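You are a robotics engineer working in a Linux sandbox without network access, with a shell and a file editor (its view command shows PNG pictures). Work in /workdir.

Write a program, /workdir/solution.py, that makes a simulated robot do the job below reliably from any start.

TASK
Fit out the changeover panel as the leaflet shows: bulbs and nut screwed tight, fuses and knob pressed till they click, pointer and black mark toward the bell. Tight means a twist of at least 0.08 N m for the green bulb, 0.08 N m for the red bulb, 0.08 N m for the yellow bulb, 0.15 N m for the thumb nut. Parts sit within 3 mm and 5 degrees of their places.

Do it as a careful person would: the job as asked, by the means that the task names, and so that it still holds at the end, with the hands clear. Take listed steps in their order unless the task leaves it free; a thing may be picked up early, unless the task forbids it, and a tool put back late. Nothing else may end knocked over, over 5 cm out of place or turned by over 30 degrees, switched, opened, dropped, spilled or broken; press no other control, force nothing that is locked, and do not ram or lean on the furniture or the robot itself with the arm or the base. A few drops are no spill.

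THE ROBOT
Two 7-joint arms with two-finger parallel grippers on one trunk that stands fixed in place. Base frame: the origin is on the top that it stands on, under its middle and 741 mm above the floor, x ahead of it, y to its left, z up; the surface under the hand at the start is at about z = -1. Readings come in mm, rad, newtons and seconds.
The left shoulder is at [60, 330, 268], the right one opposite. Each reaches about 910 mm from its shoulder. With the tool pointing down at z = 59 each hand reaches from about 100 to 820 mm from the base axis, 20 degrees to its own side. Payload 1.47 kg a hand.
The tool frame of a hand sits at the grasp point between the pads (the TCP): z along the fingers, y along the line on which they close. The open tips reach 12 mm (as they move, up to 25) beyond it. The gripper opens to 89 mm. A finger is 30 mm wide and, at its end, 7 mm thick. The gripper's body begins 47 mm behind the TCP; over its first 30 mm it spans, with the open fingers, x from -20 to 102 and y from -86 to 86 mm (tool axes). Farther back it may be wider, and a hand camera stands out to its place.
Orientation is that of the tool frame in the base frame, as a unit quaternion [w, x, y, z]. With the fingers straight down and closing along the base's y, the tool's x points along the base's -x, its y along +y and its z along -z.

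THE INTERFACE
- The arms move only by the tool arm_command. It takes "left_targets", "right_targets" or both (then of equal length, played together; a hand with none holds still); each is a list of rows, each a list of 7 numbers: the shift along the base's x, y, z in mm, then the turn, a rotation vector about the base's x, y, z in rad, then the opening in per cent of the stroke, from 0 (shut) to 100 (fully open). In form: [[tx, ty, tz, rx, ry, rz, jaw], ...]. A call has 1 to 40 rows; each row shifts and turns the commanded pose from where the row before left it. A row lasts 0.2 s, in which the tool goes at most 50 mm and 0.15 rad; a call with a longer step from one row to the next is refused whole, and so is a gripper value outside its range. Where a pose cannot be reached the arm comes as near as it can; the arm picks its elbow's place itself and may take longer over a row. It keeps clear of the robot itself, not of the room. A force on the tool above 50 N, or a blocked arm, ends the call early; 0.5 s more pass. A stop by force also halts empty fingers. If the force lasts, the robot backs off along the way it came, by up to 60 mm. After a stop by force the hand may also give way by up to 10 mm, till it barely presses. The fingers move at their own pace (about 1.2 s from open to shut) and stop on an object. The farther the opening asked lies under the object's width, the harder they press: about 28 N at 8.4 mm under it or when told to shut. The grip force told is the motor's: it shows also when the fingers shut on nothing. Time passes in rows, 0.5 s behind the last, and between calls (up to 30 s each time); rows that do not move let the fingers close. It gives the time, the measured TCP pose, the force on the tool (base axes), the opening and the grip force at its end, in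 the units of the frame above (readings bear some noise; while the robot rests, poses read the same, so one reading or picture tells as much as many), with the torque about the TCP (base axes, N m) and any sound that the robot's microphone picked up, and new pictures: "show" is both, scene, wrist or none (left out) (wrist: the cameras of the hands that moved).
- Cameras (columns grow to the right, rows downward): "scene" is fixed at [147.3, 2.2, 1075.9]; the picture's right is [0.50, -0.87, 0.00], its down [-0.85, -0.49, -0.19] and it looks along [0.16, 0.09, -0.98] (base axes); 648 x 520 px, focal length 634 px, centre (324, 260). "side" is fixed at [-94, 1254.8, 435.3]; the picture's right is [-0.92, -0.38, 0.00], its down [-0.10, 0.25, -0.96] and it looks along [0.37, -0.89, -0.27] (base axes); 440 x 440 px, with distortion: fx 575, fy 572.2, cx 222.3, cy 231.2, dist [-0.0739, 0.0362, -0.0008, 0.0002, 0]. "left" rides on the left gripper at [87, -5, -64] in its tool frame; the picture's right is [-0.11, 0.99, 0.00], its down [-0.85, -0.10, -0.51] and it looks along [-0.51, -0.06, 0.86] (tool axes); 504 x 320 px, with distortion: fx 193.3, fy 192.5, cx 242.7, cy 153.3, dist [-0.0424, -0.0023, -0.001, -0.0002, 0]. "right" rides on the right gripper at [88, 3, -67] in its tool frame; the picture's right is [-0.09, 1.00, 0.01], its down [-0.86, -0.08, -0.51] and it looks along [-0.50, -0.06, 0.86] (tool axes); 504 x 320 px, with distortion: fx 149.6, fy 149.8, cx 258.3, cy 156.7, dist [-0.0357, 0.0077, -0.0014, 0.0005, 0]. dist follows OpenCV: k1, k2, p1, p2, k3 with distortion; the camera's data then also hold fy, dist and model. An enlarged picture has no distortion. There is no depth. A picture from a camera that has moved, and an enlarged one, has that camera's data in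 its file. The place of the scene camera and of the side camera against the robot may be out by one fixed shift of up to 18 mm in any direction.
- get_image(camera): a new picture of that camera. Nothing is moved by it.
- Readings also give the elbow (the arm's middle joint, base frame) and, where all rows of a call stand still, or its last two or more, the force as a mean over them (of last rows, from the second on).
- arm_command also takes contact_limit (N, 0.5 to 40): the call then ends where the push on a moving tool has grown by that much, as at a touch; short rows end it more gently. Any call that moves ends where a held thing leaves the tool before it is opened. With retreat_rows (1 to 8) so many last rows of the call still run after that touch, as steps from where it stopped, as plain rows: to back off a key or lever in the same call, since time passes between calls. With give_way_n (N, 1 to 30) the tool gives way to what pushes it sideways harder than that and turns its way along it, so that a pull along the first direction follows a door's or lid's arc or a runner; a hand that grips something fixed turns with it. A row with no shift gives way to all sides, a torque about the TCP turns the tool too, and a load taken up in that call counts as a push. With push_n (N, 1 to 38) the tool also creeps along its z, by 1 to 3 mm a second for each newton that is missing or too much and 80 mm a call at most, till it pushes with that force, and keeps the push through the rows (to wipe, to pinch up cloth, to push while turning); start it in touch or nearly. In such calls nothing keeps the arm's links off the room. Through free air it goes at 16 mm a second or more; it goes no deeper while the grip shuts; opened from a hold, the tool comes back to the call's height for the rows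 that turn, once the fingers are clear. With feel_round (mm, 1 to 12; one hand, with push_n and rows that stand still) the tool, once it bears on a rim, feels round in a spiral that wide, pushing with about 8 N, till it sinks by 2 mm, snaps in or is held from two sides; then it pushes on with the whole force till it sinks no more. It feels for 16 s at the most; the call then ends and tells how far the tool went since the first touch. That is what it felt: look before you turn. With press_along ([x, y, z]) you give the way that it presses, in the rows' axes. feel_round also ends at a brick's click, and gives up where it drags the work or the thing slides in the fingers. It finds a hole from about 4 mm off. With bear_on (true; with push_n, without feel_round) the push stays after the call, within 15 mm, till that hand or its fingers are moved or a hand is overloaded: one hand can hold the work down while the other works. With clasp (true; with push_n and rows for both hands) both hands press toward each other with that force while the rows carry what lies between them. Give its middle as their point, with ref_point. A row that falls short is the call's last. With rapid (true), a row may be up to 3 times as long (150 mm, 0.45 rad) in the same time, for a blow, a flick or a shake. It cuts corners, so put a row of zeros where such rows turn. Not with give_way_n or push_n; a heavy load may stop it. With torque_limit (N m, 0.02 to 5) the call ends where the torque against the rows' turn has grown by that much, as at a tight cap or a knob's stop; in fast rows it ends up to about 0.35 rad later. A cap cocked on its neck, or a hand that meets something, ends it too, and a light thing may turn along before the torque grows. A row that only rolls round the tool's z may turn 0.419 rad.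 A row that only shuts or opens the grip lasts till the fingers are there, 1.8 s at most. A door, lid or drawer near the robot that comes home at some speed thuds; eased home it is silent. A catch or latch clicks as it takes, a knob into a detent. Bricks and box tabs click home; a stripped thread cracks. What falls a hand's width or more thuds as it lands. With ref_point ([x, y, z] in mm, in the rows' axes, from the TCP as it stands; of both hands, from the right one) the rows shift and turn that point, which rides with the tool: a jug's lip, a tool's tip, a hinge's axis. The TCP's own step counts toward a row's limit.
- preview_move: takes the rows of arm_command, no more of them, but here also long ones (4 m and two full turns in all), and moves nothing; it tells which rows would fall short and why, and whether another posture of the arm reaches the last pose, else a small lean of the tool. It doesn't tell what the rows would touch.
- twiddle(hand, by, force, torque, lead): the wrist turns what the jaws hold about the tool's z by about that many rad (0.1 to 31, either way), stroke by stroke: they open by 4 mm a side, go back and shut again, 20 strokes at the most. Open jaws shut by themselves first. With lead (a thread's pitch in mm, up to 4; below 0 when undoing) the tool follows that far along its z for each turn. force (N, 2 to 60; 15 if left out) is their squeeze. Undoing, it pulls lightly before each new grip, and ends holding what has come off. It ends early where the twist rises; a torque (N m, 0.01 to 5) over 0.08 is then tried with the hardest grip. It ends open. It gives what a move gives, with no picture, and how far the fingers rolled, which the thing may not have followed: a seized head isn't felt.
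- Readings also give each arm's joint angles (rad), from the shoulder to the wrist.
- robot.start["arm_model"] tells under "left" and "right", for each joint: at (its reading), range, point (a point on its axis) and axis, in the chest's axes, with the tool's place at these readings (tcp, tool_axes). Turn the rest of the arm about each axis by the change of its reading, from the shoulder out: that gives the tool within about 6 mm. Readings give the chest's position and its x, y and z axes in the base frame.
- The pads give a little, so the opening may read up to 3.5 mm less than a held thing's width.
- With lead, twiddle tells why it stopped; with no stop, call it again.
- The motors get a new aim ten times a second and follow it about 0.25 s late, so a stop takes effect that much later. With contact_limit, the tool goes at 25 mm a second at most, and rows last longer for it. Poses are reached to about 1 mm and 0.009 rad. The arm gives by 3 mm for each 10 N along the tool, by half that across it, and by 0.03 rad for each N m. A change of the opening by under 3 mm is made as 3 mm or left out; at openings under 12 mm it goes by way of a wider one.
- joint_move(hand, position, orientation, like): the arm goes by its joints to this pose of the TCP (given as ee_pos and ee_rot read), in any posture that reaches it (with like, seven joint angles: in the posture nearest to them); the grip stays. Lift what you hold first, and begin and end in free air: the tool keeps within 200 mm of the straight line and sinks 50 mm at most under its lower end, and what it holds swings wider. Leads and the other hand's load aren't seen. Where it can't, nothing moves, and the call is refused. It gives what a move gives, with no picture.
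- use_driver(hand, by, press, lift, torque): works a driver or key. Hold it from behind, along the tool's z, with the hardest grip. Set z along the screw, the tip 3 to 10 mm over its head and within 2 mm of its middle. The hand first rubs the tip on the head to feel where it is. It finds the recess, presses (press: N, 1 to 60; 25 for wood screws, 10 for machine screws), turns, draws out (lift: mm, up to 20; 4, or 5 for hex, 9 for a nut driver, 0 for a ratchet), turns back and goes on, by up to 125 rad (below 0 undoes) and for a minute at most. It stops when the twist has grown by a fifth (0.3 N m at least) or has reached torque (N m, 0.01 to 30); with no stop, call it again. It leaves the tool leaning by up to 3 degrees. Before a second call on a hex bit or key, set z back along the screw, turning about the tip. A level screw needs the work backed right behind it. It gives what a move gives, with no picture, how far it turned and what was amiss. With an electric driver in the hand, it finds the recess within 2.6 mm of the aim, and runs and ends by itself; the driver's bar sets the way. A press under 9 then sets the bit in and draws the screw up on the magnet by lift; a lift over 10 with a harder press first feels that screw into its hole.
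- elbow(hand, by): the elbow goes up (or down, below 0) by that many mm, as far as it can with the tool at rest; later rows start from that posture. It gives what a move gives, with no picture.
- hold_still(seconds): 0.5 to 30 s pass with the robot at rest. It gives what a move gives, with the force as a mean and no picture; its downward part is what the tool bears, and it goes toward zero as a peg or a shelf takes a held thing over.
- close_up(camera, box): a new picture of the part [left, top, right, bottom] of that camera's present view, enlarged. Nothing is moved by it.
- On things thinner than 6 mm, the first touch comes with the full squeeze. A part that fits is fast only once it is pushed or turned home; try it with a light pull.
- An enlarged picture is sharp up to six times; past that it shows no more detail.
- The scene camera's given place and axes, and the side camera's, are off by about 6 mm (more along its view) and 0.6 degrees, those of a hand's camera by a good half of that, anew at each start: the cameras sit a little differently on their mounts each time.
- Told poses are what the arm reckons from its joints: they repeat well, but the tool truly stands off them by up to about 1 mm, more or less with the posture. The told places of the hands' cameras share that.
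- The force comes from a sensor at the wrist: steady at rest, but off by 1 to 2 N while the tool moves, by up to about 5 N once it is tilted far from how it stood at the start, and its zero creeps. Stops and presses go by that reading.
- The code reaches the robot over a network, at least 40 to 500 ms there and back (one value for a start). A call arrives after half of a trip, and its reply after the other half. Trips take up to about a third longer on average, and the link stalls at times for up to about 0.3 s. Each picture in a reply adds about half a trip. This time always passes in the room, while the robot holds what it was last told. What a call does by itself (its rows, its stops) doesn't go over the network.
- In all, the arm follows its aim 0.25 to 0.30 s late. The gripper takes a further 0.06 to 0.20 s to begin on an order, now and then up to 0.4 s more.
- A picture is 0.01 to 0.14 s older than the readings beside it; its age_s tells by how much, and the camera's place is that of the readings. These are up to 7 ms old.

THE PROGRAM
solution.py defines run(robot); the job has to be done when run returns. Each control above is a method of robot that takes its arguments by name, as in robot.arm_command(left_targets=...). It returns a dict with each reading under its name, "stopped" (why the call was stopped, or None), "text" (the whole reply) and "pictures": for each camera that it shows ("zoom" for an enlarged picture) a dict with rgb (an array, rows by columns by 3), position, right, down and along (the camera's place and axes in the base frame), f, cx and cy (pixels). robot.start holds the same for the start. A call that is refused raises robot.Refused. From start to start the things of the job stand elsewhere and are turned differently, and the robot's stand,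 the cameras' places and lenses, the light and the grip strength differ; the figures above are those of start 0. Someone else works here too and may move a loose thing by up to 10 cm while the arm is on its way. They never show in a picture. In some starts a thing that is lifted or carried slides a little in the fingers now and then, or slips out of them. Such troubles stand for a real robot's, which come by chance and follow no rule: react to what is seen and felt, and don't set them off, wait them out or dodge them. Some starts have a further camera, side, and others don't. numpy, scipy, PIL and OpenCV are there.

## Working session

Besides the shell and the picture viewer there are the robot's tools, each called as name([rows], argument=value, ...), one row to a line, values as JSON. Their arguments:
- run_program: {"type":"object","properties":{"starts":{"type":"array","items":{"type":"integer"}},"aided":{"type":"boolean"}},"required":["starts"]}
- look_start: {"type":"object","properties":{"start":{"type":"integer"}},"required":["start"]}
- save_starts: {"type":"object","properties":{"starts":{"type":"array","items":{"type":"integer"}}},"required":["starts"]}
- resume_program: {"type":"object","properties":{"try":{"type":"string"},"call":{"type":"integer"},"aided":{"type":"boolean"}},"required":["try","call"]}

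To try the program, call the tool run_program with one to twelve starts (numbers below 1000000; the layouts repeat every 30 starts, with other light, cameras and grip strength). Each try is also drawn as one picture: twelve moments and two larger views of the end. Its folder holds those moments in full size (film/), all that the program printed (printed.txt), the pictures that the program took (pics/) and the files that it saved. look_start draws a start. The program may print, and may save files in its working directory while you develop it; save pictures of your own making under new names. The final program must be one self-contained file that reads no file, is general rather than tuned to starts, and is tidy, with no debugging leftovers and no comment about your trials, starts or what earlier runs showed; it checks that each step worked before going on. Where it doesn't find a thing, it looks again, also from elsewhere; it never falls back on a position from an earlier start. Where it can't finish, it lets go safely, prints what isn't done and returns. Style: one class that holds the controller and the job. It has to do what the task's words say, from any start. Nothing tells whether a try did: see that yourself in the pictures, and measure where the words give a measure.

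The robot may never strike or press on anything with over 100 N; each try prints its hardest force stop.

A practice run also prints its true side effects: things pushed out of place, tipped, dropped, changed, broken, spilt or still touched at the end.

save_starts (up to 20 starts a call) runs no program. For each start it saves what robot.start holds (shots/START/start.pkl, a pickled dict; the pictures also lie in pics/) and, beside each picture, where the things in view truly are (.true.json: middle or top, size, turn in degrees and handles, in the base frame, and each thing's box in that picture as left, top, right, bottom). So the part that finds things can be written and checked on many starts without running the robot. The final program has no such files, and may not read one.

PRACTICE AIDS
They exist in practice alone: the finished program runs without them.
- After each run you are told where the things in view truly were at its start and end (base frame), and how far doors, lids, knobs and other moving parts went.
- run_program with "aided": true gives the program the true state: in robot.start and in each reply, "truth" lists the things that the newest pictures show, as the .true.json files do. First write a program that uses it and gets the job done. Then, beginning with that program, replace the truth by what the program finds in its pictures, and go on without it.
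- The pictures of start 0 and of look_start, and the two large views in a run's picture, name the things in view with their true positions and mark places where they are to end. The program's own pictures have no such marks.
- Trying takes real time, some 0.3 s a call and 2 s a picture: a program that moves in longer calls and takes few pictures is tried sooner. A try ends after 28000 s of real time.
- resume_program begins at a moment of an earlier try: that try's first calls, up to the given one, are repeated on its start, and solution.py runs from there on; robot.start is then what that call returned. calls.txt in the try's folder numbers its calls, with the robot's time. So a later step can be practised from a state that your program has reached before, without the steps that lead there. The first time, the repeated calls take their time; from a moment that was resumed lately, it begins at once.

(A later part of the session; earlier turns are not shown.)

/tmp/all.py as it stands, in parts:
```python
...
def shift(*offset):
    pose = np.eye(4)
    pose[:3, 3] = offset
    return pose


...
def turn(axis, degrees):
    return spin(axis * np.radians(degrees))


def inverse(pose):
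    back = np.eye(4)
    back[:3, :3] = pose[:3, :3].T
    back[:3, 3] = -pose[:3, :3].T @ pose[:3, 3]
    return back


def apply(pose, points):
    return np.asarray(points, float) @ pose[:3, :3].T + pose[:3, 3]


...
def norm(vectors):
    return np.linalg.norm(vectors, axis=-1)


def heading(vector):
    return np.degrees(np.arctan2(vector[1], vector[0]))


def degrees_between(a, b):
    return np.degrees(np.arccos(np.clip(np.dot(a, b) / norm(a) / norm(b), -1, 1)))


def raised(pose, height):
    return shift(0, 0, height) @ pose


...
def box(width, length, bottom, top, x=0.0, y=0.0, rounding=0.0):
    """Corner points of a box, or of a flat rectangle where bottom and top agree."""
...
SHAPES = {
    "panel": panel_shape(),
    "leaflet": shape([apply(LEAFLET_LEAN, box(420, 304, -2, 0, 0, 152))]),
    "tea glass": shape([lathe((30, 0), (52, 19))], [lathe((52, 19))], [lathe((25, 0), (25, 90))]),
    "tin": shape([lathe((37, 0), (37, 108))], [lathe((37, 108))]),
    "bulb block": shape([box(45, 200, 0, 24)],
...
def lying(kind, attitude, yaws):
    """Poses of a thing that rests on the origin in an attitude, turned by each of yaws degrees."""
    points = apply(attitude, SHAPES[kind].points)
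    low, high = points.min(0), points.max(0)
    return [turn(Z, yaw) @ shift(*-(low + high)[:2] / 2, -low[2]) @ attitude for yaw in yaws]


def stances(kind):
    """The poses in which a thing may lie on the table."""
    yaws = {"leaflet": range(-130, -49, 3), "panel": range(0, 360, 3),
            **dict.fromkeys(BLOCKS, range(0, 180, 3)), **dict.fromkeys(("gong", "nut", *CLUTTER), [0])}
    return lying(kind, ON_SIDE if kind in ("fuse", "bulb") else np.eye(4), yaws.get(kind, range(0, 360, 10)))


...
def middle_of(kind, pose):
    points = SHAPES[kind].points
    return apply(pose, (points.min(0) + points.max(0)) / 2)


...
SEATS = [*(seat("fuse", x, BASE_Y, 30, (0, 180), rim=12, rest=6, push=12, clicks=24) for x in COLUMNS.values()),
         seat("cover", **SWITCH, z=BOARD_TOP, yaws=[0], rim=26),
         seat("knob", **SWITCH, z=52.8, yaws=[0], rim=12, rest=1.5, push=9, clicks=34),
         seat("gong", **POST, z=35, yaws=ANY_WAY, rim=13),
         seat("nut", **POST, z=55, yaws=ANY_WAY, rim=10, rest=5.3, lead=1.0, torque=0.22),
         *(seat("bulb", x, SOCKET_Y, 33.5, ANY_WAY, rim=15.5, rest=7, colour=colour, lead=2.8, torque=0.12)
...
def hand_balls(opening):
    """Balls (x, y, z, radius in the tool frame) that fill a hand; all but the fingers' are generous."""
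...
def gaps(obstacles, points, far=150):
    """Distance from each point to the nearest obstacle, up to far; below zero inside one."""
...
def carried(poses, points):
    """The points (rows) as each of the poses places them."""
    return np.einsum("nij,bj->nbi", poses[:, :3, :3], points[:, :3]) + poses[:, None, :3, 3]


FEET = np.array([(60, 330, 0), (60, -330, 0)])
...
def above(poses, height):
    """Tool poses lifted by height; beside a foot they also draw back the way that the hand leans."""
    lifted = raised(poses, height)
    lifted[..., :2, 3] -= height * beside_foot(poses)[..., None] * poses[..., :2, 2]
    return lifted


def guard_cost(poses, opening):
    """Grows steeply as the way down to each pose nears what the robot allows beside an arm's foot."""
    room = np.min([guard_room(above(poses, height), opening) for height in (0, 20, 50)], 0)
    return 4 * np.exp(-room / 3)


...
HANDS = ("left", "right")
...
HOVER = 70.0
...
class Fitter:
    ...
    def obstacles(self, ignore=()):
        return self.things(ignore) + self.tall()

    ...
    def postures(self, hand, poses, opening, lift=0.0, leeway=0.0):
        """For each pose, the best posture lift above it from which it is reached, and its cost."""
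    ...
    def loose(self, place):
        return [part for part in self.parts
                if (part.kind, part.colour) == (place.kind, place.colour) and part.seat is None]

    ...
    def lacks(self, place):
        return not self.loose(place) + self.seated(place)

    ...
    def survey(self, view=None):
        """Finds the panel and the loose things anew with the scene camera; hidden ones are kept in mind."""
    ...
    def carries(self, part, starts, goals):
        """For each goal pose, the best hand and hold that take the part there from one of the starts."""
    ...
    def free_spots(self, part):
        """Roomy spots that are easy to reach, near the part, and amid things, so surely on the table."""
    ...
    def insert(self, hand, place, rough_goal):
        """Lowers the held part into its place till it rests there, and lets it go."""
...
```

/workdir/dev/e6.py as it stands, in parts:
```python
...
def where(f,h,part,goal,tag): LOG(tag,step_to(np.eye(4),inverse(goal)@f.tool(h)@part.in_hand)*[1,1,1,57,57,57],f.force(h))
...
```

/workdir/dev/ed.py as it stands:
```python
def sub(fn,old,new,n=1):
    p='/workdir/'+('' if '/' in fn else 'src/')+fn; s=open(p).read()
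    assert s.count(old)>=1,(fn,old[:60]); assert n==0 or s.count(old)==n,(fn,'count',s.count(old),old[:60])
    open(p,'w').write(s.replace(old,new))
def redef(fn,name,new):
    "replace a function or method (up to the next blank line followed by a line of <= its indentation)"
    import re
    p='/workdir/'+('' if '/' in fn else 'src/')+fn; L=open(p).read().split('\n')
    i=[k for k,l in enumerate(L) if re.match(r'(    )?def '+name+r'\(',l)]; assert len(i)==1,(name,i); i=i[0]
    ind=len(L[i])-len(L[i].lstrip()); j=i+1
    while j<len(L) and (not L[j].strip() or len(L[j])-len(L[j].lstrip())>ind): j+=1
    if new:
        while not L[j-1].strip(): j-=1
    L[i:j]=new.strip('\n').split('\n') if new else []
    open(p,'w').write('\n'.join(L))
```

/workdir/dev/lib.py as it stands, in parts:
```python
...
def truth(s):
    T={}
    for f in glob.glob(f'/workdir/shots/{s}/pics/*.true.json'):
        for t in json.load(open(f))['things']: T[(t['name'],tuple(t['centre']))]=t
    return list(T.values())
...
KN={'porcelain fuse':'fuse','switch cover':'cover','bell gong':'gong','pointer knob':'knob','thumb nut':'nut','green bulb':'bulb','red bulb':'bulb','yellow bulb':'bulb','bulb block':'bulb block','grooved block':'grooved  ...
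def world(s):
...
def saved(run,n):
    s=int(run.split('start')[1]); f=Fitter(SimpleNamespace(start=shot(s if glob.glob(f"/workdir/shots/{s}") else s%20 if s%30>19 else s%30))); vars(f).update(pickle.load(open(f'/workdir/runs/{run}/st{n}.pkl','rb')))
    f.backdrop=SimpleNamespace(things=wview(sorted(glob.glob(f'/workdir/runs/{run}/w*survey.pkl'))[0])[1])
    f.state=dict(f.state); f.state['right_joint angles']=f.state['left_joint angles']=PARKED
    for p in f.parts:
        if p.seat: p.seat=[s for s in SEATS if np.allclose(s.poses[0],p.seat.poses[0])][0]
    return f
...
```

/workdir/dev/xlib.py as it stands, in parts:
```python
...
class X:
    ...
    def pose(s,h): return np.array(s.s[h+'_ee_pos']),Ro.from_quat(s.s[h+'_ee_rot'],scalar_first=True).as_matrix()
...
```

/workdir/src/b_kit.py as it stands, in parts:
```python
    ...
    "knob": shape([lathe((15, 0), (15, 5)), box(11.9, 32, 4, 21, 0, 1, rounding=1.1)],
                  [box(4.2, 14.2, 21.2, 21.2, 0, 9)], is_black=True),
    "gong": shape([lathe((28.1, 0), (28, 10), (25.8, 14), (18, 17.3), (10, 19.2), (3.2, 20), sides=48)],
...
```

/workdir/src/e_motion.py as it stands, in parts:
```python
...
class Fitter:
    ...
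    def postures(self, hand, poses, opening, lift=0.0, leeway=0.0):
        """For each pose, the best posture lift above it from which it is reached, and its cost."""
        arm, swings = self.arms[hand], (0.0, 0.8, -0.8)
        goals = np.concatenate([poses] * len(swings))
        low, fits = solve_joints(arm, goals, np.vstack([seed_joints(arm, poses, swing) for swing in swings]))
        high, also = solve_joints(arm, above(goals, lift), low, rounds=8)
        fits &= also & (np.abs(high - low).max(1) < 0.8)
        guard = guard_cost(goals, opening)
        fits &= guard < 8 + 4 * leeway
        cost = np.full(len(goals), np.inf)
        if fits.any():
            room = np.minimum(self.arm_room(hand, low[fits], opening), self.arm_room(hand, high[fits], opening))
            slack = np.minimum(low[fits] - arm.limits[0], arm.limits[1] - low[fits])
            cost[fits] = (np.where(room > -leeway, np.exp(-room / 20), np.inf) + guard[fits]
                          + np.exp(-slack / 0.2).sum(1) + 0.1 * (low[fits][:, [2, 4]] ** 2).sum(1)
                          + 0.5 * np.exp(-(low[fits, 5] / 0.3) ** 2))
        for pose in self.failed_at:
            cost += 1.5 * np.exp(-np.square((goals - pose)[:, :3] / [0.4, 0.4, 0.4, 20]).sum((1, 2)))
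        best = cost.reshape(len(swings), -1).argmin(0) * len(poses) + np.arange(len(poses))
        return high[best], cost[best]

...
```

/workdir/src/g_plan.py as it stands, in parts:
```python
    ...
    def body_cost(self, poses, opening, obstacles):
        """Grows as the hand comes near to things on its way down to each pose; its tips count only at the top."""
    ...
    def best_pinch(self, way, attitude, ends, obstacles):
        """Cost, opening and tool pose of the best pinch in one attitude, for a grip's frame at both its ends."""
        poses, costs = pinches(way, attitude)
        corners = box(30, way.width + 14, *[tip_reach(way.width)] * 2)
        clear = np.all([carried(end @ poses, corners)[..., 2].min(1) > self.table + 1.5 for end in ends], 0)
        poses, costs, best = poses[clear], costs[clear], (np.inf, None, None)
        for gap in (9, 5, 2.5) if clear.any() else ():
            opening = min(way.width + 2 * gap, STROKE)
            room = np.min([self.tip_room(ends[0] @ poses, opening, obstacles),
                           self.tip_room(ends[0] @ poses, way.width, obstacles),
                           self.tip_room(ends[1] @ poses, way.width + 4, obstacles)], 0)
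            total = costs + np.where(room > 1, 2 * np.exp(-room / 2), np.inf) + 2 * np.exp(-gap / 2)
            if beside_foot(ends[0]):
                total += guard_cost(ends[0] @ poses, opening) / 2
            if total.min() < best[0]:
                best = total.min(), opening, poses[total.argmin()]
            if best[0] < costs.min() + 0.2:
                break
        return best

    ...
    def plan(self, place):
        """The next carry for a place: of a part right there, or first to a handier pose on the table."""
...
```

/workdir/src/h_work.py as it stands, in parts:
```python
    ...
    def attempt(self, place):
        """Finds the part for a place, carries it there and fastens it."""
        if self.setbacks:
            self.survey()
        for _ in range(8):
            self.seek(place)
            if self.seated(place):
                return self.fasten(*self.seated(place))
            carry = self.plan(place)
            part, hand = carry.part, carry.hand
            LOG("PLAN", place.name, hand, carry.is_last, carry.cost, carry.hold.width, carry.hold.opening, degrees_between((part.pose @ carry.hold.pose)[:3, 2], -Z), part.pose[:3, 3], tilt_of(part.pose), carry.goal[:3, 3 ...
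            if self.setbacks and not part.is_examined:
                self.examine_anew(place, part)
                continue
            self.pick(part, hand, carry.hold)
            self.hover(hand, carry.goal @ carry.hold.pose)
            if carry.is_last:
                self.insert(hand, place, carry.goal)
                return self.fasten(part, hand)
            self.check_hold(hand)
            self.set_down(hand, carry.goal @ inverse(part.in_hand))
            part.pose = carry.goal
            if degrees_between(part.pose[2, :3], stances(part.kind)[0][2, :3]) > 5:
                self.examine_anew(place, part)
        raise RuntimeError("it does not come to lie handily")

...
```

```bash
cd /workdir && cat dev/why.py dev/reach2.py dev/plan.py; cat > /tmp/w36.py <<'E'
import sys; sys.path.insert(0,'/workdir/dev')
from lib import *
f=saved('035_start36',383)
place=[p for p in SEATS if p.name=='green bulb'][0]
part=f.loose(place)[0]
print(part.pose, f.table, f.fixtures['panel'])
obs=f.obstacles([part])
stops=np.array([shift(*spot) @ pose for spot in f.free_spots(part) for pose in lying(part.kind, stances(part.kind)[0], range(0, 360, 30))])
holds=f.holds('bulb',part.pose,stops[0],obs)
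for h in holds:
    tool=part.pose@h.pose
    if h.width<50: continue
    balls=hand_balls(h.opening); body=balls[balls[:,3]>7]
    out=[]
    for lift,some in ((0,body),(35,body),(70,balls)):
        c=carried(above(tool[None],lift),some)[0]
        G=np.array([gaps([o],c)-some[:,3] for o in obs]); i,j=np.unravel_index(G.argmin(),G.shape)
        out.append((lift,round(G.min(),1),i-len(obs),some[j].round().tolist()))
    print(round(h.cost,2),h.opening,round(degrees_between(tool[:3,2],-Z)),tool[:3,0].round(2),[round(f.postures(hd,tool[None],h.opening,HOVER)[1][0],2) for hd in HANDS],out)
E
python3 /tmp/w36.py
```

```text
exec(open('dev/lib.py').read())
def rooms(self,hand,angles,opening):
    centres, radii, links = self.arm_balls(hand, angles, opening)
    other = self.arm_balls(HANDS[hand == "left"], PARKED, STROKE)[0]
    def apart(mine, theirs, tc):
        return (norm(centres[:, mine, None] - tc[:, None, theirs]) - radii[mine, None] - radii[theirs]).min((1, 2))
    swung = (links > 1) & (links < 7)
    return np.array([(gaps(self.tall(), centres[:, swung])-radii[swung]).min(1),(centres[:, swung, 2] - self.table-radii[swung]).min(1),apart((links > 4) & (links < 7), links < 3, centres),apart(links == 7, links < 3, centres),apart(links == 7, (links > 2) & (links < 6), centres),apart(links > 2, radii > 20, other)]).T
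def why(f,part):
    ob=f.obstacles([part]); goal=shift(*f.free_spots(part)[0])@lying(part.kind,stances(part.kind)[0],[0])[0]
    H=f.holds(part.kind,part.pose,goal,ob); print(part.kind,middle_of(part.kind,part.pose),len(H))
    for h in H:
        T=(part.pose@h.pose)[None]; bc=f.body_cost(T,h.opening,ob)[0]; s=f'w{h.width}/{h.opening} z{T[0,:3,2]} x{T[0,:3,0]} c{h.cost:.1f} body {bc:.1f}'
        if bc<np.inf:
            for hand in HANDS:
                arm=f.arms[hand]; q,ok=solve_joints(arm,np.repeat(T,3,0),np.vstack([seed_joints(arm,T,w) for w in (0,.8,-.8)]))
                if ok.any():
                    R=rooms(f,hand,q[ok],h.opening); s+=f' {hand[0]}{R[(R-[5,70,26,22,-10,20]).min(1).argmax()].round().astype(int)} {f.postures(hand,T,h.opening,HOVER)[1][0]:.1f}'
            print(s)
if __name__=='__main__':
    f=saved('022_start2',596); print(f.arms['left'].limits); why(f,f.loose(SEATS[-3])[0])
    f=saved('022_start6',228); why(f,f.loose(SEATS[4])[0])
exec(open('dev/reach.py').read().split('rng=')[0])
rng=np.random.default_rng(int(sys.argv[1])); C=[]
for s in range(int(sys.argv[1]),int(sys.argv[2])):
    f=world(s)
    for pl in SEATS[2:8]:
        part=f.loose(pl)[0]; P0=part.pose; m=middle_of(part.kind,P0)*[1,1,0]
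        for k in range(2):
            for _ in range(200):
                an=rng.uniform(0,6.28); ctr=[*FEET,0*X][rng.integers(3)]; part.pose=shift(*(ctr+rng.uniform(100,125)*np.array([np.cos(an),np.sin(an),0])))@turn(Z,rng.uniform(0,360))@shift(*-m)@P0
                pts=apply(part.pose,SHAPES[part.kind].points); pts[:,2]=f.table+3
                if gaps(f.obstacles([part]),np.vstack([pts,pts.mean(0)])).min()>10 and pts[:,0].min()>-10: break
            c,nh=can(f,part); C.append(c)
            if c>6: print(s,k,part.kind,middle_of(part.kind,part.pose)[:2].round(),round(heading(part.pose[:,1])),round(c,1),nh,flush=True)
        part.pose=P0
print(len(C))
exec(open('dev/lib.py').read())
for s in map(int,sys.argv[1:]):
    f=world(s); t0=time.time(); out=[]
    for pl in SEATS:
        for k in range(4):
            try: p=f.plan(pl); part=p.part
            except RuntimeError: part=f.loose(pl)[0]; out.append(f"{pl.kind[0]}:NONE{part.pose[:2,3].round()}"); break
            T=part.pose@p.hold.pose
            if not p.is_last or p.cost>3.4: out.append(f"{pl.kind[0]}:{p.hand[0]} {p.cost:.1f} w{p.hold.width:.0f}/{p.hold.opening:.0f} a{degrees_between(T[:3,2],-Z):.0f}{'u' if T[2,0]>0.01 else 'd'}"+('' if p.is_last else f' {part.pose[:2,3].round()}>{p.goal[:2,3].round()}'.replace('.','')))
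            part.pose=p.goal
            if p.is_last: break
        part.seat=pl; part.pose=f.fixtures['panel']@pl.poses[0]
    print(s,f'{time.time()-t0:.0f}s',' | '.join(out),flush=True)
[[ -0.     0.62   0.78  90.87]
 [ -0.    -0.78   0.62 224.14]
 [  1.     0.     0.    10.53]
 [  0.     0.     0.     1.  ]] -3.5985473457402093 [[  0.19   0.98   0.   289.52]
 [ -0.98   0.19   0.   191.45]
 [  0.     0.     1.    -3.6 ]
 [  0.     0.     0.     1.  ]]
325078723228.36 79 65 [-0.26  0.33 -0.91] [np.float64(inf), np.float64(inf)] [(0, np.float64(-29.4), np.int64(-4), [70.0, 0.0, -97.0, 15.0]), (35, np.float64(-37.6), np.int64(-4), [96.0, 0.0, -74.0, 25.0]), (70, np.float64(3.9), np.int64(-4), [96.0, 0.0, -74.0, 25.0])]
3.25 66.0 65 [ 0.26 -0.33 -0.91] [np.float64(inf), np.float64(inf)] [(0, np.float64(-17.5), np.int64(-27), [70.0, 0.0, -97.0, 15.0]), (35, np.float64(-29.3), np.int64(-27), [96.0, 0.0, -74.0, 25.0]), (70, np.float64(-16.2), np.int64(-47), [96.0, 0.0, -74.0, 25.0])]
20564428724.79 79 60 [-0.31  0.39 -0.87] [np.float64(inf), np.float64(inf)] [(0, np.float64(-25.1), np.int64(-4), [96.0, 0.0, -74.0, 25.0]), (35, np.float64(-26.9), np.int64(-4), [96.0, 0.0, -74.0, 25.0]), (70, np.float64(12.9), np.int64(-4), [96.0, 0.0, -74.0, 25.0])]
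2.97 71 60 [ 0.31 -0.39 -0.87] [np.float64(inf), np.float64(inf)] [(0, np.float64(-19.5), np.int64(-27), [70.0, 0.0, -97.0, 15.0]), (35, np.float64(-30.6), np.int64(-27), [96.0, 0.0, -74.0, 25.0]), (70, np.float64(-14.7), np.int64(-47), [96.0, 0.0, -74.0, 25.0])]
2393094086.2 79 55 [-0.36  0.45 -0.82] [np.float64(inf), np.float64(inf)] [(0, np.float64(-32.4), np.int64(-4), [96.0, 0.0, -74.0, 25.0]), (35, np.float64(-19.6), np.int64(-4), [96.0, 0.0, -74.0, 25.0]), (70, np.float64(19.8), np.int64(-4), [96.0, 0.0, -74.0, 25.0])]
2.62 71 55 [ 0.36 -0.45 -0.82] [np.float64(0.62), np.float64(0.83)] [(0, np.float64(-20.0), np.int64(-27), [96.0, 0.0, -74.0, 25.0]), (35, np.float64(-17.0), np.int64(-27), [96.0, 0.0, -74.0, 25.0]), (70, np.float64(-9.9), np.int64(-47), [96.0, 0.0, -74.0, 25.0])]
8714219394.96 79 50 [-0.4   0.5  -0.77] [np.float64(inf), np.float64(inf)] [(0, np.float64(-36.8), np.int64(-4), [96.0, 0.0, -74.0, 25.0]), (35, np.float64(-15.2), np.int64(-4), [96.0, 0.0, -74.0, 25.0]), (70, np.float64(25.2), np.int64(-4), [96.0, 0.0, -74.0, 25.0])]
2.32 71 50 [ 0.4  -0.5  -0.77] [np.float64(0.47), np.float64(0.62)] [(0, np.float64(-29.6), np.int64(-27), [96.0, 0.0, -74.0, 25.0]), (35, np.float64(-7.4), np.int64(-27), [96.0, 0.0, -74.0, 25.0]), (70, np.float64(-0.5), np.int64(-47), [96.0, 0.0, -74.0, 25.0])]
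343355141438.2 79 45 [-0.44  0.55 -0.71] [np.float64(inf), np.float64(inf)] [(0, np.float64(-39.4), np.int64(-4), [96.0, 0.0, -74.0, 25.0]), (35, np.float64(-4.4), np.int64(-4), [96.0, 0.0, -74.0, 25.0]), (70, np.float64(34.2), np.int64(-4), [96.0, 0.0, -74.0, 25.0])]
2.09 71 45 [ 0.44 -0.55 -0.71] [np.float64(0.55), np.float64(0.58)] [(0, np.float64(-31.1), np.int64(-27), [96.0, 0.0, -74.0, 25.0]), (35, np.float64(0.5), np.int64(-13), [96.0, 0.0, -74.0, 25.0]), (70, np.float64(9.0), np.int64(-47), [96.0, 0.0, -74.0, 25.0])]
816578071346.63 79 40 [-0.48  0.6  -0.64] [np.float64(inf), np.float64(inf)] [(0, np.float64(-17.8), np.int64(-4), [96.0, 0.0, -74.0, 25.0]), (35, np.float64(17.2), np.int64(-4), [96.0, 0.0, -74.0, 25.0]), (70, np.float64(52.3), np.int64(-4), [96.0, 0.0, -74.0, 25.0])]
1.91 71 40 [ 0.48 -0.6  -0.64] [np.float64(0.73), np.float64(0.64)] [(0, np.float64(-24.0), np.int64(-27), [96.0, 0.0, -74.0, 25.0]), (35, np.float64(2.2), np.int64(-13), [96.0, 0.0, -74.0, 25.0]), (70, np.float64(19.7), np.int64(-47), [96.0, 0.0, -74.0, 25.0])]
374472710833.58 79 35 [-0.51  0.64 -0.57] [np.float64(inf), np.float64(inf)] [(0, np.float64(-14.7), np.int64(-4), [96.0, 0.0, -74.0, 25.0]), (35, np.float64(20.3), np.int64(-4), [96.0, 0.0, -74.0, 25.0]), (70, np.float64(53.3), np.int64(-4), [15.0, 40.0, 16.0, 0.0])]
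1.76 71 35 [ 0.51 -0.64 -0.57] [np.float64(0.83), np.float64(0.59)] [(0, np.float64(-14.2), np.int64(-27), [96.0, 0.0, -74.0, 25.0]), (35, np.float64(8.0), np.int64(-13), [96.0, 0.0, -74.0, 25.0]), (70, np.float64(29.4), np.int64(-36), [96.0, 0.0, -74.0, 25.0])]
736444473100.79 71 30 [-0.54  0.68 -0.5 ] [np.float64(inf), np.float64(inf)] [(0, np.float64(-6.9), np.int64(-4), [96.0, 0.0, -74.0, 25.0]), (35, np.float64(28.1), np.int64(-4), [96.0, 0.0, -74.0, 25.0]), (70, np.float64(49.5), np.int64(-4), [15.0, 36.0, 18.0, 0.0])]
1.65 71 30 [ 0.54 -0.68 -0.5 ] [np.float64(1.21), np.float64(0.73)] [(0, np.float64(-5.2), np.int64(-13), [96.0, 0.0, -74.0, 25.0]), (35, np.float64(12.3), np.int64(-38), [96.0, 0.0, -74.0, 25.0]), (70, np.float64(38.1), np.int64(-38), [96.0, 0.0, -74.0, 25.0])]
11067406536.99 71 25 [-0.56  0.71 -0.42] [np.float64(inf), np.float64(inf)] [(0, np.float64(7.4), np.int64(-4), [96.0, 0.0, -74.0, 25.0]), (35, np.float64(42.4), np.int64(-4), [96.0, 0.0, -74.0, 25.0]), (70, np.float64(54.2), np.int64(-4), [15.0, 36.0, 18.0, 0.0])]
1.55 71 25 [ 0.56 -0.71 -0.42] [np.float64(inf), np.float64(1.05)] [(0, np.float64(-0.7), np.int64(-13), [96.0, 0.0, -74.0, 25.0]), (35, np.float64(16.3), np.int64(-38), [96.0, 0.0, -74.0, 25.0]), (70, np.float64(40.0), np.int64(-16), [15.0, -42.0, 18.0, 0.0])]
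6700654555.35 79 20 [-0.59  0.74 -0.34] [np.float64(inf), np.float64(inf)] [(0, np.float64(16.5), np.int64(-4), [96.0, 0.0, -74.0, 25.0]), (35, np.float64(50.4), np.int64(-41), [0.0, 62.0, -41.0, 17.0]), (70, np.float64(55.0), np.int64(-4), [15.0, 40.0, 16.0, 0.0])]
1.46 79 20 [ 0.59 -0.74 -0.34] [np.float64(inf), np.float64(inf)] [(0, np.float64(9.2), np.int64(-13), [96.0, 0.0, -74.0, 25.0]), (35, np.float64(25.3), np.int64(-38), [96.0, 0.0, -74.0, 25.0]), (70, np.float64(42.5), np.int64(-44), [15.0, -46.0, 16.0, 0.0])]
568941829.07 79 15 [-0.6   0.76 -0.26] [np.float64(inf), np.float64(inf)] [(0, np.float64(24.2), np.int64(-41), [0.0, 62.0, -41.0, 17.0]), (35, np.float64(46.7), np.int64(-41), [0.0, 62.0, -41.0, 17.0]), (70, np.float64(60.1), np.int64(-41), [-15.0, 46.0, 16.0, 0.0])]
1.63 71 15 [ 0.6  -0.76 -0.26] [np.float64(inf), np.float64(inf)] [(0, np.float64(14.4), np.int64(-38), [96.0, 0.0, -74.0, 25.0]), (35, np.float64(31.0), np.int64(-38), [96.0, 0.0, -74.0, 25.0]), (70, np.float64(42.6), np.int64(-16), [15.0, -42.0, 18.0, 0.0])]
110860402.52 79 10 [-0.61  0.77 -0.17] [np.float64(inf), np.float64(inf)] [(0, np.float64(25.6), np.int64(-19), [0.0, 62.0, -41.0, 17.0]), (35, np.float64(46.7), np.int64(-41), [0.0, 62.0, -41.0, 17.0]), (70, np.float64(58.9), np.int64(-41), [-15.0, 46.0, 16.0, 0.0])]
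2.22 71 10 [ 0.61 -0.77 -0.17] [np.float64(inf), np.float64(inf)] [(0, np.float64(17.3), np.int64(-19), [0.0, -58.0, -39.0, 17.0]), (35, np.float64(37.2), np.int64(-44), [0.0, -58.0, -39.0, 17.0]), (70, np.float64(42.6), np.int64(-44), [15.0, -42.0, 18.0, 0.0])]
138535157.53 79 5 [-0.62  0.78 -0.09] [np.float64(inf), np.float64(inf)] [(0, np.float64(26.9), np.int64(-19), [0.0, 62.0, -41.0, 17.0]), (35, np.float64(47.2), np.int64(-41), [0.0, 62.0, -41.0, 17.0]), (70, np.float64(58.9), np.int64(-41), [-15.0, 46.0, 16.0, 0.0])]
3.7 71 5 [ 0.62 -0.78 -0.09] [np.float64(inf), np.float64(inf)] [(0, np.float64(17.8), np.int64(-19), [0.0, -58.0, -39.0, 17.0]), (35, np.float64(38.4), np.int64(-41), [0.0, -58.0, -39.0, 17.0]), (70, np.float64(43.8), np.int64(-44), [15.0, -42.0, 18.0, 0.0])]
23724388.53 71 0 [-0.62  0.78 -0.  ] [np.float64(inf), np.float64(inf)] [(0, np.float64(20.8), np.int64(-19), [0.0, 58.0, -39.0, 17.0]), (35, np.float64(40.8), np.int64(-41), [0.0, 58.0, -39.0, 17.0]), (70, np.float64(49.4), np.int64(-44), [-15.0, 42.0, 18.0, 0.0])]
58.4 66.0 0 [ 0.62 -0.78  0.  ] [np.float64(inf), np.float64(inf)] [(0, np.float64(14.8), np.int64(-19), [0.0, -55.0, -38.0, 17.0]), (35, np.float64(35.8), np.int64(-41), [0.0, -55.0, -38.0, 17.0]), (70, np.float64(44.5), np.int64(-16), [15.0, -39.0, 19.0, 0.0])]
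4419716.21 66.0 5 [-0.62  0.78  0.09] [np.float64(inf), np.float64(inf)] [(0, np.float64(14.2), np.int64(-27), [-6.0, 43.0, -24.0, 11.0]), (35, np.float64(35.6), np.int64(-41), [0.0, 55.0, -38.0, 17.0]), (70, np.float64(41.2), np.int64(-16), [-15.0, 39.0, 19.0, 0.0])]
1337.6 66.0 5 [ 0.62 -0.78  0.09] [np.float64(inf), np.float64(inf)] [(0, np.float64(15.3), np.int64(-19), [0.0, -55.0, -38.0, 17.0]), (35, np.float64(36.5), np.int64(-41), [0.0, -55.0, -38.0, 17.0]), (70, np.float64(48.0), np.int64(-16), [15.0, -39.0, 19.0, 0.0])]
340082.27 71 10 [-0.61  0.77  0.17] [np.float64(inf), np.float64(inf)] [(0, np.float64(17.4), np.int64(-16), [-6.0, 46.0, -25.0, 11.0]), (35, np.float64(34.8), np.int64(-44), [-6.0, 46.0, -25.0, 11.0]), (70, np.float64(40.5), np.int64(-44), [-15.0, 42.0, 18.0, 0.0])]
40758.98 71 10 [ 0.61 -0.77  0.17] [np.float64(inf), np.float64(inf)] [(0, np.float64(18.9), np.int64(-19), [0.0, -58.0, -39.0, 17.0]), (35, np.float64(40.2), np.int64(-41), [0.0, -58.0, -39.0, 17.0]), (70, np.float64(56.0), np.int64(-16), [15.0, -42.0, 18.0, 0.0])]
40516.7 66.0 15 [-0.6   0.76  0.26] [np.float64(inf), np.float64(inf)] [(0, np.float64(11.7), np.int64(-16), [0.0, 55.0, -38.0, 17.0]), (35, np.float64(27.1), np.int64(-44), [0.0, 55.0, -38.0, 17.0]), (70, np.float64(38.0), np.int64(-16), [-15.0, 39.0, 19.0, 0.0])]
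1371731.7 71 15 [ 0.6  -0.76  0.26] [np.float64(inf), np.float64(inf)] [(0, np.float64(24.5), np.int64(-19), [0.0, -58.0, -39.0, 17.0]), (35, np.float64(46.6), np.int64(-41), [0.0, -58.0, -39.0, 17.0]), (70, np.float64(61.9), np.int64(-4), [-15.0, -36.0, 18.0, 0.0])]
3408.26 66.0 20 [-0.59  0.74  0.34] [np.float64(inf), np.float64(inf)] [(0, np.float64(11.4), np.int64(-16), [0.0, 55.0, -38.0, 17.0]), (35, np.float64(25.9), np.int64(-44), [0.0, 55.0, -38.0, 17.0]), (70, np.float64(37.0), np.int64(-44), [-15.0, 39.0, 19.0, 0.0])]
88447934.6 71 20 [ 0.59 -0.74  0.34] [np.float64(inf), np.float64(inf)] [(0, np.float64(22.8), np.int64(-19), [0.0, -58.0, -39.0, 17.0]), (35, np.float64(46.5), np.int64(-41), [0.0, -58.0, -39.0, 17.0]), (70, np.float64(57.0), np.int64(-4), [-15.0, -36.0, 18.0, 0.0])]
166.78 66.0 25 [-0.56  0.71  0.42] [np.float64(inf), np.float64(inf)] [(0, np.float64(7.1), np.int64(-44), [0.0, 61.0, -55.0, 19.0]), (35, np.float64(22.2), np.int64(-44), [0.0, 55.0, -38.0, 17.0]), (70, np.float64(35.0), np.int64(-44), [-15.0, 39.0, 19.0, 0.0])]
9070818675.88 79 25 [ 0.56 -0.71  0.42] [np.float64(inf), np.float64(inf)] [(0, np.float64(24.1), np.int64(-19), [0.0, -62.0, -41.0, 17.0]), (35, np.float64(48.7), np.int64(-41), [0.0, -62.0, -41.0, 17.0]), (70, np.float64(58.9), np.int64(-4), [-15.0, -40.0, 16.0, 0.0])]
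10.0 66.0 30 [-0.54  0.68  0.5 ] [np.float64(inf), np.float64(inf)] [(0, np.float64(2.8), np.int64(-44), [0.0, 61.0, -55.0, 19.0]), (35, np.float64(18.9), np.int64(-44), [0.0, 55.0, -38.0, 17.0]), (70, np.float64(33.2), np.int64(-44), [-15.0, 39.0, 19.0, 0.0])]
736444473100.79 71 30 [ 0.54 -0.68  0.5 ] [np.float64(inf), np.float64(inf)] [(0, np.float64(18.8), np.int64(-27), [-6.0, -46.0, -25.0, 11.0]), (35, np.float64(46.7), np.int64(-4), [-6.0, -46.0, -25.0, 11.0]), (70, np.float64(49.5), np.int64(-4), [-15.0, -36.0, 18.0, 0.0])]
3.48 66.0 35 [-0.51  0.64  0.57] [np.float64(inf), np.float64(inf)] [(0, np.float64(1.2), np.int64(-44), [0.0, 61.0, -55.0, 19.0]), (35, np.float64(16.6), np.int64(-44), [0.0, 55.0, -38.0, 17.0]), (70, np.float64(33.3), np.int64(-44), [-15.0, 39.0, 19.0, 0.0])]
374472710833.58 79 35 [ 0.51 -0.64  0.57] [np.float64(inf), np.float64(inf)] [(0, np.float64(17.8), np.int64(-4), [-6.0, -50.0, -27.0, 11.0]), (35, np.float64(47.7), np.int64(-4), [-6.0, -50.0, -27.0, 11.0]), (70, np.float64(53.3), np.int64(-4), [-15.0, -40.0, 16.0, 0.0])]
2.16 71 40 [-0.48  0.6   0.64] [np.float64(inf), np.float64(inf)] [(0, np.float64(1.7), np.int64(-44), [0.0, 64.0, -56.0, 19.0]), (35, np.float64(14.9), np.int64(-44), [0.0, 58.0, -39.0, 17.0]), (70, np.float64(33.3), np.int64(-44), [-15.0, 42.0, 18.0, 0.0])]
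816578071346.63 79 40 [ 0.48 -0.6   0.64] [np.float64(inf), np.float64(inf)] [(0, np.float64(24.3), np.int64(-4), [-6.0, -50.0, -27.0, 11.0]), (35, np.float64(53.3), np.int64(-4), [-6.0, -50.0, -27.0, 11.0]), (70, np.float64(60.5), np.int64(-4), [-15.0, -40.0, 16.0, 0.0])]
2.1 71 45 [-0.44  0.55  0.71] [np.float64(inf), np.float64(inf)] [(0, np.float64(-1.4), np.int64(-38), [-52.0, 12.0, -110.0, 28.0]), (35, np.float64(13.4), np.int64(-44), [0.0, 58.0, -39.0, 17.0]), (70, np.float64(33.1), np.int64(-44), [-9.0, 41.0, 0.0, 6.0])]
343355141438.2 79 45 [ 0.44 -0.55  0.71] [np.float64(inf), np.float64(inf)] [(0, np.float64(6.9), np.int64(-4), [-6.0, -50.0, -27.0, 11.0]), (35, np.float64(40.2), np.int64(-4), [-6.0, -50.0, -27.0, 11.0]), (70, np.float64(49.4), np.int64(-4), [-15.0, 40.0, 16.0, 0.0])]
2.32 71 50 [-0.4   0.5   0.77] [np.float64(1.32), np.float64(1.03)] [(0, np.float64(-6.8), np.int64(-13), [-52.0, 12.0, -110.0, 28.0]), (35, np.float64(11.1), np.int64(-44), [0.0, 58.0, -39.0, 17.0]), (70, np.float64(32.3), np.int64(-44), [-15.0, 42.0, 18.0, 0.0])]
147823363228.21 79 50 [ 0.4  -0.5   0.77] [np.float64(inf), np.float64(inf)] [(0, np.float64(10.5), np.int64(-4), [-52.0, 12.0, -110.0, 28.0]), (35, np.float64(44.6), np.int64(-4), [-6.0, -50.0, -27.0, 11.0]), (70, np.float64(56.1), np.int64(-4), [-15.0, 40.0, 16.0, 0.0])]
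2.62 71 55 [-0.36  0.45  0.82] [np.float64(1.12), np.float64(0.92)] [(0, np.float64(-16.0), np.int64(-13), [-52.0, 12.0, -110.0, 28.0]), (35, np.float64(8.4), np.int64(-44), [0.0, 58.0, -39.0, 17.0]), (70, np.float64(27.6), np.int64(-36), [-52.0, -12.0, -110.0, 28.0])]
64226737583.5 79 55 [ 0.36 -0.45  0.82] [np.float64(inf), np.float64(inf)] [(0, np.float64(-7.1), np.int64(-4), [-52.0, 12.0, -110.0, 28.0]), (35, np.float64(27.9), np.int64(-4), [-52.0, -12.0, -110.0, 28.0]), (70, np.float64(49.1), np.int64(-4), [-15.0, 46.0, 16.0, 0.0])]
2.98 71 60 [-0.31  0.39  0.87] [np.float64(inf), np.float64(inf)] [(0, np.float64(-20.1), np.int64(-13), [-52.0, 12.0, -110.0, 28.0]), (35, np.float64(2.7), np.int64(-44), [0.0, 58.0, -39.0, 17.0]), (70, np.float64(15.5), np.int64(-36), [-52.0, -12.0, -110.0, 28.0])]
62327925983.78 79 60 [ 0.31 -0.39  0.87] [np.float64(inf), np.float64(inf)] [(0, np.float64(-12.7), np.int64(-4), [-52.0, 12.0, -110.0, 28.0]), (35, np.float64(22.3), np.int64(-4), [-52.0, -12.0, -110.0, 28.0]), (70, np.float64(54.5), np.int64(-4), [-15.0, 40.0, 16.0, 0.0])]
3.25 66.0 65 [-0.26  0.33  0.91] [np.float64(inf), np.float64(inf)] [(0, np.float64(-25.6), np.int64(-27), [-52.0, 12.0, -110.0, 28.0]), (35, np.float64(-2.5), np.int64(-47), [-52.0, -12.0, -110.0, 28.0]), (70, np.float64(2.0), np.int64(-36), [-52.0, -12.0, -110.0, 28.0])]
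325078723228.35 79 65 [ 0.26 -0.33  0.91] [np.float64(inf), np.float64(inf)] [(0, np.float64(-20.6), np.int64(-4), [-52.0, 12.0, -110.0, 28.0]), (35, np.float64(14.5), np.int64(-4), [-52.0, -12.0, -110.0, 28.0]), (70, np.float64(55.7), np.int64(-4), [-52.0, -12.0, -110.0, 28.0])]
```

```bash
cd /workdir && cat dev/reach.py; cat > dev/reach3.py <<'E'
exec(open('dev/lib.py').read())
def can(f,part):
    spot=f.free_spots(part)[0]
    stops=np.array([shift(*spot)@p for p in lying(part.kind,stances(part.kind)[0],range(0,360,60))])
    return min(c.cost for c in f.carries(part,part.pose[None],stops))
def cases(a,b):
  for s in range(a,b):
    rng=np.random.default_rng(s); f=world(s)
    for pl in SEATS:
        part=f.loose(pl)[0]; P0=lying(part.kind,stances(part.kind)[0],[0])[0]; P0=raised(P0,f.table); m=middle_of(part.kind,P0)*[1,1,0]
        if pl in SEATS[2:]:
            for _ in range(300):
                an=rng.uniform(0,6.28); ctr=[*FEET,0*X][rng.integers(3)]; part.pose=shift(*(ctr+rng.uniform(100,120)*np.array([np.cos(an),np.sin(an),0])))@turn(Z,rng.uniform(0,360))@shift(*-m)@P0
                pts=apply(part.pose,SHAPES[part.kind].points); pts[:,2]=f.table+3
                if gaps(f.obstacles([part]),np.vstack([pts,pts.mean(0)])).min()>12 and pts[:,0].mean()>60: break
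            yield s,f,pl,part
        part.seat=pl; part.pose=f.fixtures['panel']@pl.poses[0]
if __name__=='__main__':
    SEATS_=SEATS
    class L(list):
        def __contains__(s,x): return any(x is y for y in s)
        def __getitem__(s,k): return L(list.__getitem__(s,k)) if isinstance(k,slice) else list.__getitem__(s,k)
    SEATS=L(SEATS); C=[]; t0=time.time()
    for s,f,pl,part in cases(int(sys.argv[1]),int(sys.argv[2])):
        c=can(f,part); C.append(c)
        if c>12: print(s,pl.name,middle_of(part.kind,part.pose)[:2].round(),round(heading(part.pose[:,1])),round(c,1),flush=True)
    print(len(C),np.isinf(C).sum(),time.time()-t0)
E
(OMP_NUM_THREADS=1 timeout 550 python3 dev/reach3.py 0 10 > /tmp/r1.txt &  OMP_NUM_THREADS=1 timeout 550 python3 dev/reach3.py 10 20 > /tmp/r2.txt; wait); cat /tmp/r1.txt /tmp/r2.txt
```

```text
exec(open('dev/lib.py').read())
import os
if os.environ.get('P'): PARKED[:]=eval(os.environ['P'])
def can(f,part):
    ob=f.obstacles([part]); goal=shift(*f.free_spots(part)[0])@lying(part.kind,stances(part.kind)[0],[0])[0]
    H=f.holds(part.kind,part.pose,goal,ob)
    return min([np.inf]+[(f.reach_costs(h,H,part.pose[None],ob)[:,0]+[x.cost for x in H]).min() for h in HANDS if H]),len(H)
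rng=np.random.default_rng(1); n=[0,0]; bad=[0,0]; keep=[]
for s in range(int(sys.argv[1]),int(sys.argv[2])):
    f=world(s)
    for pl in SEATS:
        if not f.loose(pl): continue
        part=f.loose(pl)[0]; P0=part.pose; m=middle_of(part.kind,P0)*[1,1,0]
        for k in range(5):
            for _ in range(50 if k else 0):
                an=rng.uniform(0,6.28); part.pose=shift(*(m+rng.uniform(40,100)*np.array([np.cos(an),np.sin(an),0])))@turn(Z,rng.uniform(0,360))@shift(*-m)@P0
                pts=apply(part.pose,SHAPES[part.kind].points); pts[:,2]=f.table+3
                if gaps(f.obstacles([part]),np.vstack([pts,pts.mean(0)])).min()>8 and pts[:,0].min()>-30: break
            else: part.pose=P0
            c,nh=can(f,part); n[k>0]+=1
            if c>5: bad[k>0]+=c==np.inf; print(s,k,part.kind,middle_of(part.kind,part.pose)[:2].round(),round(c,1),nh,flush=True); keep.append((s,k,pickle.dumps(f.parts),[p is part for p in f.parts].index(True)))
        part.seat=pl; part.pose=f.fixtures['panel']@pl.poses[0]
print(bad,n); pickle.dump(keep,open(f'/tmp/hard{sys.argv[1]}.pkl','wb'))
2 knob [ 141. -265.] 48 inf
80 1 327.61759877204895
80 0 328.76890420913696
```

```bash
cd /workdir && cat > /tmp/near.py <<'E'
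exec(open('dev/lib.py').read())
import os
seen=set()
for s in sorted(int(d) for d in os.listdir('shots')):
    for t in truth(s):
        k=KN.get(t['name'])
        if k and 'block' not in k:
            d=norm(np.array(t['centre'][:2])-np.vstack([FEET,0*Z])[:,:2])
            key=(s%30,t['name'],round(t['centre'][0]/8),round(t['centre'][1]/8))
            if d.min()<135 and key not in seen: seen.add(key); print(s,t['name'],np.round(t['centre'][:2]),round(d.min()),end=' | ')
E
python3 /tmp/near.py
```

```text
0 pointer knob [ 160. -250.] 128 | 1 porcelain fuse [74. 72.] 103 | 2 green bulb [111. -45.] 120 | 2 porcelain fuse [ 41. 204.] 127 | 3 porcelain fuse [ 92. 220.] 115 | 4 porcelain fuse [167. 306.] 110 | 6 bell gong [ 167. -396.] 126 | 6 pointer knob [ 169. -296.] 114 | 10 pointer knob [  83. -453.] 125 | 11 porcelain fuse [100. -66.] 120 | 12 porcelain fuse [ 77. 198.] 133 | 13 porcelain fuse [84. 29.] 89 | 15 green bulb [177. 371.] 124 | 16 porcelain fuse [123.  -8.] 123 | 17 porcelain fuse [138. 230.] 127 | 17 thumb nut [ 187. -364.] 131 | 18 pointer knob [ 139. -269.] 100 | 18 thumb nut [  30. -117.] 121 | 19 switch cover [ 193. -321.] 133 | 19 red bulb [ 95. 224.] 112 | 19 porcelain fuse [170. 256.] 133 | 36 bell gong [113.   1.] 113 | 36 green bulb [114. 243.] 102 | 36 porcelain fuse [ 16. 233.] 107 | 48 thumb nut [79. 77.] 110 | 
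```

```bash
cd /workdir && cat > /tmp/ed1.py <<'E'
exec(open('/workdir/dev/ed.py').read())
sub('g_plan.py','''                total += guard_cost(ends[0] @ poses, opening) / 2
''','''                total += guard_cost(ends[0] @ poses, opening) / 2
                if total.min() > 12:
                    continue
                total += self.body_cost(ends[0] @ poses, opening, obstacles) / 2
''')
sub('b_kit.py','''[box(4.2, 14.2, 21.2, 21.2, 0, 9)], is_black=True)''','''[box(4.2, 14.2, 21.2, 21.2, 0, 9)] * 3, is_black=True)''')
E
python3 /tmp/ed1.py
cat > /tmp/w36.py <<'E'
import sys; sys.path.insert(0,'/workdir/dev')
from lib import *
f=saved('035_start36',383)
place=[p for p in SEATS if p.name=='green bulb'][0]
t=time.time()
p=f.plan(place); T=p.part.pose@p.hold.pose
print(p.cost,p.hand,p.hold.cost,p.hold.width,p.hold.opening,degrees_between(T[:3,2],-Z),inverse(p.hold.pose)@[0,0,30,1],time.time()-t)
E
python3 /tmp/w36.py 2>&1 | tail -2;  OMP_NUM_THREADS=1 python3 dev/reach3.py 2 3
```

```text
4.775176997433602 right 1.969699925932025 61 79 24.993931864547346 [ 9.    0.5  15.57  1.  ] 12.837612390518188
2 knob [ 141. -265.] 48 inf
8 1 66.23587155342102
```

```bash
cd /workdir && cat > /tmp/k2.py <<'E'
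import sys
src=open('dev/reach3.py').read().split("if __name__")[0].replace("if pl in SEATS[2:]:","if any(pl is q for q in SEATS[2:]):")
exec(src)
for s,f,pl,part in cases(2,3):
    if pl.kind!='knob': continue
    print([(p.kind,middle_of(p.kind,p.pose)[:2].round().tolist()) for p in f.parts if norm((p.pose-part.pose)[:2,3])<220], f.fixtures['panel'][:2].round(2))
    obs=f.obstacles([part]); spot=f.free_spots(part)[0]
    H=f.holds(part.kind,part.pose,shift(*spot),obs)
    for h in sorted(H,key=cost_of)[:14]:
        T=part.pose@h.pose
        print(round(h.cost,1),h.width,h.opening,round(degrees_between(T[:3,2],-Z)),T[:3,0].round(2),round(f.body_cost(T[None],h.opening,obs)[0],1),[round(float(f.postures(hd,T[None],h.opening,HOVER,lw)[1][0]),1) for hd in HANDS for lw in (0,4,10)])
    break
E
python3 /tmp/k2.py
```

```text
[('cover', [241.0, -157.0]), ('bulb', [111.0, -45.0]), ('knob', [141.0, -265.0]), ('nut', [262.0, -409.0])] [[  0.16   0.99   0.   273.  ]
 [ -0.99   0.16   0.   -43.  ]]
0.9 12 30 15 [ 0.64  0.72 -0.26] 0.6 [inf, inf, 1.7, inf, inf, inf]
1.0 12 30 10 [ 0.65  0.74 -0.17] 0.4 [inf, inf, inf, inf, inf, inf]
1.4 12 30 40 [-0.51 -0.57  0.64] 0.7 [inf, 1.5, 1.5, inf, inf, 2.0]
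1.7 12 30 35 [-0.54 -0.61  0.57] 0.3 [inf, inf, inf, inf, inf, inf]
2.0 12 30 20 [ 0.62  0.7  -0.34] 0.8 [inf, 1.3, 1.3, inf, inf, inf]
2.7 12 30 30 [-0.57 -0.65  0.5 ] 0.1 [inf, inf, inf, inf, inf, inf]
3.7 12 30 5 [ 0.66  0.74 -0.09] 0.1 [inf, inf, inf, inf, inf, inf]
10.4 32 37.0 60 [-0.37  0.33  0.87] 0.3 [inf, inf, inf, inf, 11.6, 11.6]
11.8 32 37.0 55 [-0.43  0.38  0.82] 0.1 [inf, inf, inf, inf, 14.6, 14.6]
15.1 32 37.0 65 [-0.32  0.28  0.91] 0.7 [inf, inf, inf, inf, inf, 20.7]
```

```bash
cd /workdir && cat > /tmp/ed2.py <<'E'
exec(open('/workdir/dev/ed.py').read())
sub('e_motion.py','''            cost[fits] = (np.where(room > -leeway, np.exp(-room / 20), np.inf) + guard[fits]
                          + np.exp(-slack / 0.2).sum(1) + 0.1 * (low[fits][:, [2, 4]] ** 2).sum(1)
''','''            cost[fits] = (np.where(room > -4 - leeway, np.exp(-room / 20) - np.minimum(room, 0), np.inf)
                          + guard[fits] + np.exp(-slack / 0.2).sum(1) + 0.1 * (low[fits][:, [2, 4]] ** 2).sum(1)
''')
sub('h_work.py','''        if self.setbacks:
            self.survey()''','''        if self.setbacks or self.lacks(place):
            self.survey()''')
E
python3 /tmp/ed2.py; OMP_NUM_THREADS=1 python3 dev/reach3.py 2 3; ls runs | tail -12; grep -h -E "followed|hold |SLID|slid\?|SETBACK|sunk" runs/035_start12/log.txt | head -40
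```

```text
8 0 67.1656711101532
033_start36
034_start12
035_start12
035_start13
035_start15
035_start16
035_start17
035_start19
035_start36
035_start4
035_start5
035_start8
[134 c62] hold fuse 0.91 [ 0.05  0.02  0.05 -0.11 -0.1   0.06] 39.90
[141 c67] hold fuse 0.90 [ 0.02 -0.01  0.03  0.    0.04 -0.04] 39.90
[146 c70] sunk fuse [-0.18 -0.56  3.66 -0.05  0.41 -0.03]
[146 c71] followed fuse 0.93 [-0.2   0.    0.28 -0.15  0.33 -0.06] 0.37
[177 c90] hold fuse 0.90 [-0.15  0.12  0.22 -0.19 -0.82  0.21] 39.90
[184 c95] hold fuse 0.72 [ 0.03  0.11  0.12 -0.2  -0.2   0.13] 39.90
[184 c95] slid? 0.82 1.36 [ 2.24  0.07 -1.19 -0.09  4.65 -0.03] [-0.7  -0.   -0.72]
[184 c95] SLID fuse 0.82 [ 2.24  0.07 -1.19 -0.09  4.65 -0.03] 39.90
[190 c98] sunk fuse [ 0.11 -0.41  5.1  -0.02  0.66 -0.13]
[190 c99] followed fuse 0.00 [0. 0. 0. 0. 0. 0.] 0.00
[192 c101] hold fuse 0.43 [-0.1  -0.08 -0.68  0.05  1.32 -0.06] 39.90
[192 c101] slid? 0.45 2.15 [ 2.   -0.03 -2.6  -0.16  8.53  0.02] [-0.75 -0.   -0.66]
[192 c101] SETBACK fuse it has slid too far in the fingers 
[290 c151] hold fuse 0.85 [ 0.02  0.2   0.02 -0.08  0.04  0.11] 39.90
[314 c160] hold fuse 0.88 [ 0.02  0.05  0.03 -0.01  0.12 -0.  ] 39.90
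[319 c163] sunk fuse [-0.16 -0.3   5.55 -0.08  0.56 -0.12]
[319 c164] followed fuse 0.86 [ 0.08  0.02 -1.26  0.36 -0.03 -0.01] 0.37
[364 c188] hold fuse 0.87 [-0.25  0.04 -0.24 -0.13  0.26 -0.02] 36.00
[368 c191] hold fuse 0.87 [ 0.01 -0.02  0.03 -0.09  0.14  0.05] 36.00
[401 c210] hold fuse 0.82 [ 0.54  0.39  0.34 -0.24  0.37  0.19] 39.90
[409 c215] hold fuse 0.80 [-0.02 -0.01  0.03 -0.03 -0.1   0.06] 39.90
[409 c215] slid? 0.90 0.46 [ 1.17  0.09 -0.99 -0.14  1.29  0.16] [-0.58 -0.   -0.82]
[415 c218] sunk fuse [-1.63  0.48  3.78 -0.1   0.59  0.1 ]
[415 c219] followed fuse 0.82 [ 0.13 -1.8   0.21 -2.51 -0.25 -0.31] 2.55
[444 c240] hold cover 0.81 [-0.08  0.25 -0.1  -0.02  0.01  0.06] 66.00
[448 c244] hold cover 0.90 [-0.03  0.07 -0.02 -0.08 -0.07 -0.06] 66.00
[455 c247] sunk cover [ 0.34  0.36 -0.34 -0.03 -0.14  0.18]
[455 c248] followed cover 0.89 [-0.03  0.07 -0.05  0.01  0.04  0.07] 0.08
[486 c267] hold knob 0.89 [-0.02  0.02  0.    0.02 -0.09  0.03] 12.00
[492 c271] hold knob 0.84 [0.03 0.05 0.02 0.02 0.04 0.01] 12.00
[496 c274] sunk knob [-0.2  -0.03 10.14 -0.3  -0.07  0.  ]
[498 c276] hold knob 0.84 [-0.02 -0.02 -0.03  0.01  0.02  0.  ] 12.00
[503 c279] sunk knob [-0.15  0.38 10.58 -0.4  -0.17  0.01]
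[507 c280] sunk knob [ 0.12 -0.63  1.2   0.64  0.02 -0.01]
[507 c281] followed knob 0.73 [-0.11  0.09 -0.1   0.28  0.15  0.07] 0.33
[571 c313] SETBACK gong the fingers met something on their way down 
[628 c347] hold gong 0.75 [-0.12  0.   -0.04 -0.02 -0.4   0.01] 54.90
[628 c347] slid? 0.75 0.18 [-0.17 -0.   -0.05  0.   -0.61 -0.  ] [-0.26 -0.   -0.97]
[635 c351] hold gong 0.74 [-0.04  0.01 -0.   -0.04 -0.18  0.01] 54.90
[635 c351] slid? 0.74 0.08 [-0.08  0.03  0.   -0.07 -0.28 -0.01] [-0.25 -0.   -0.97]
```

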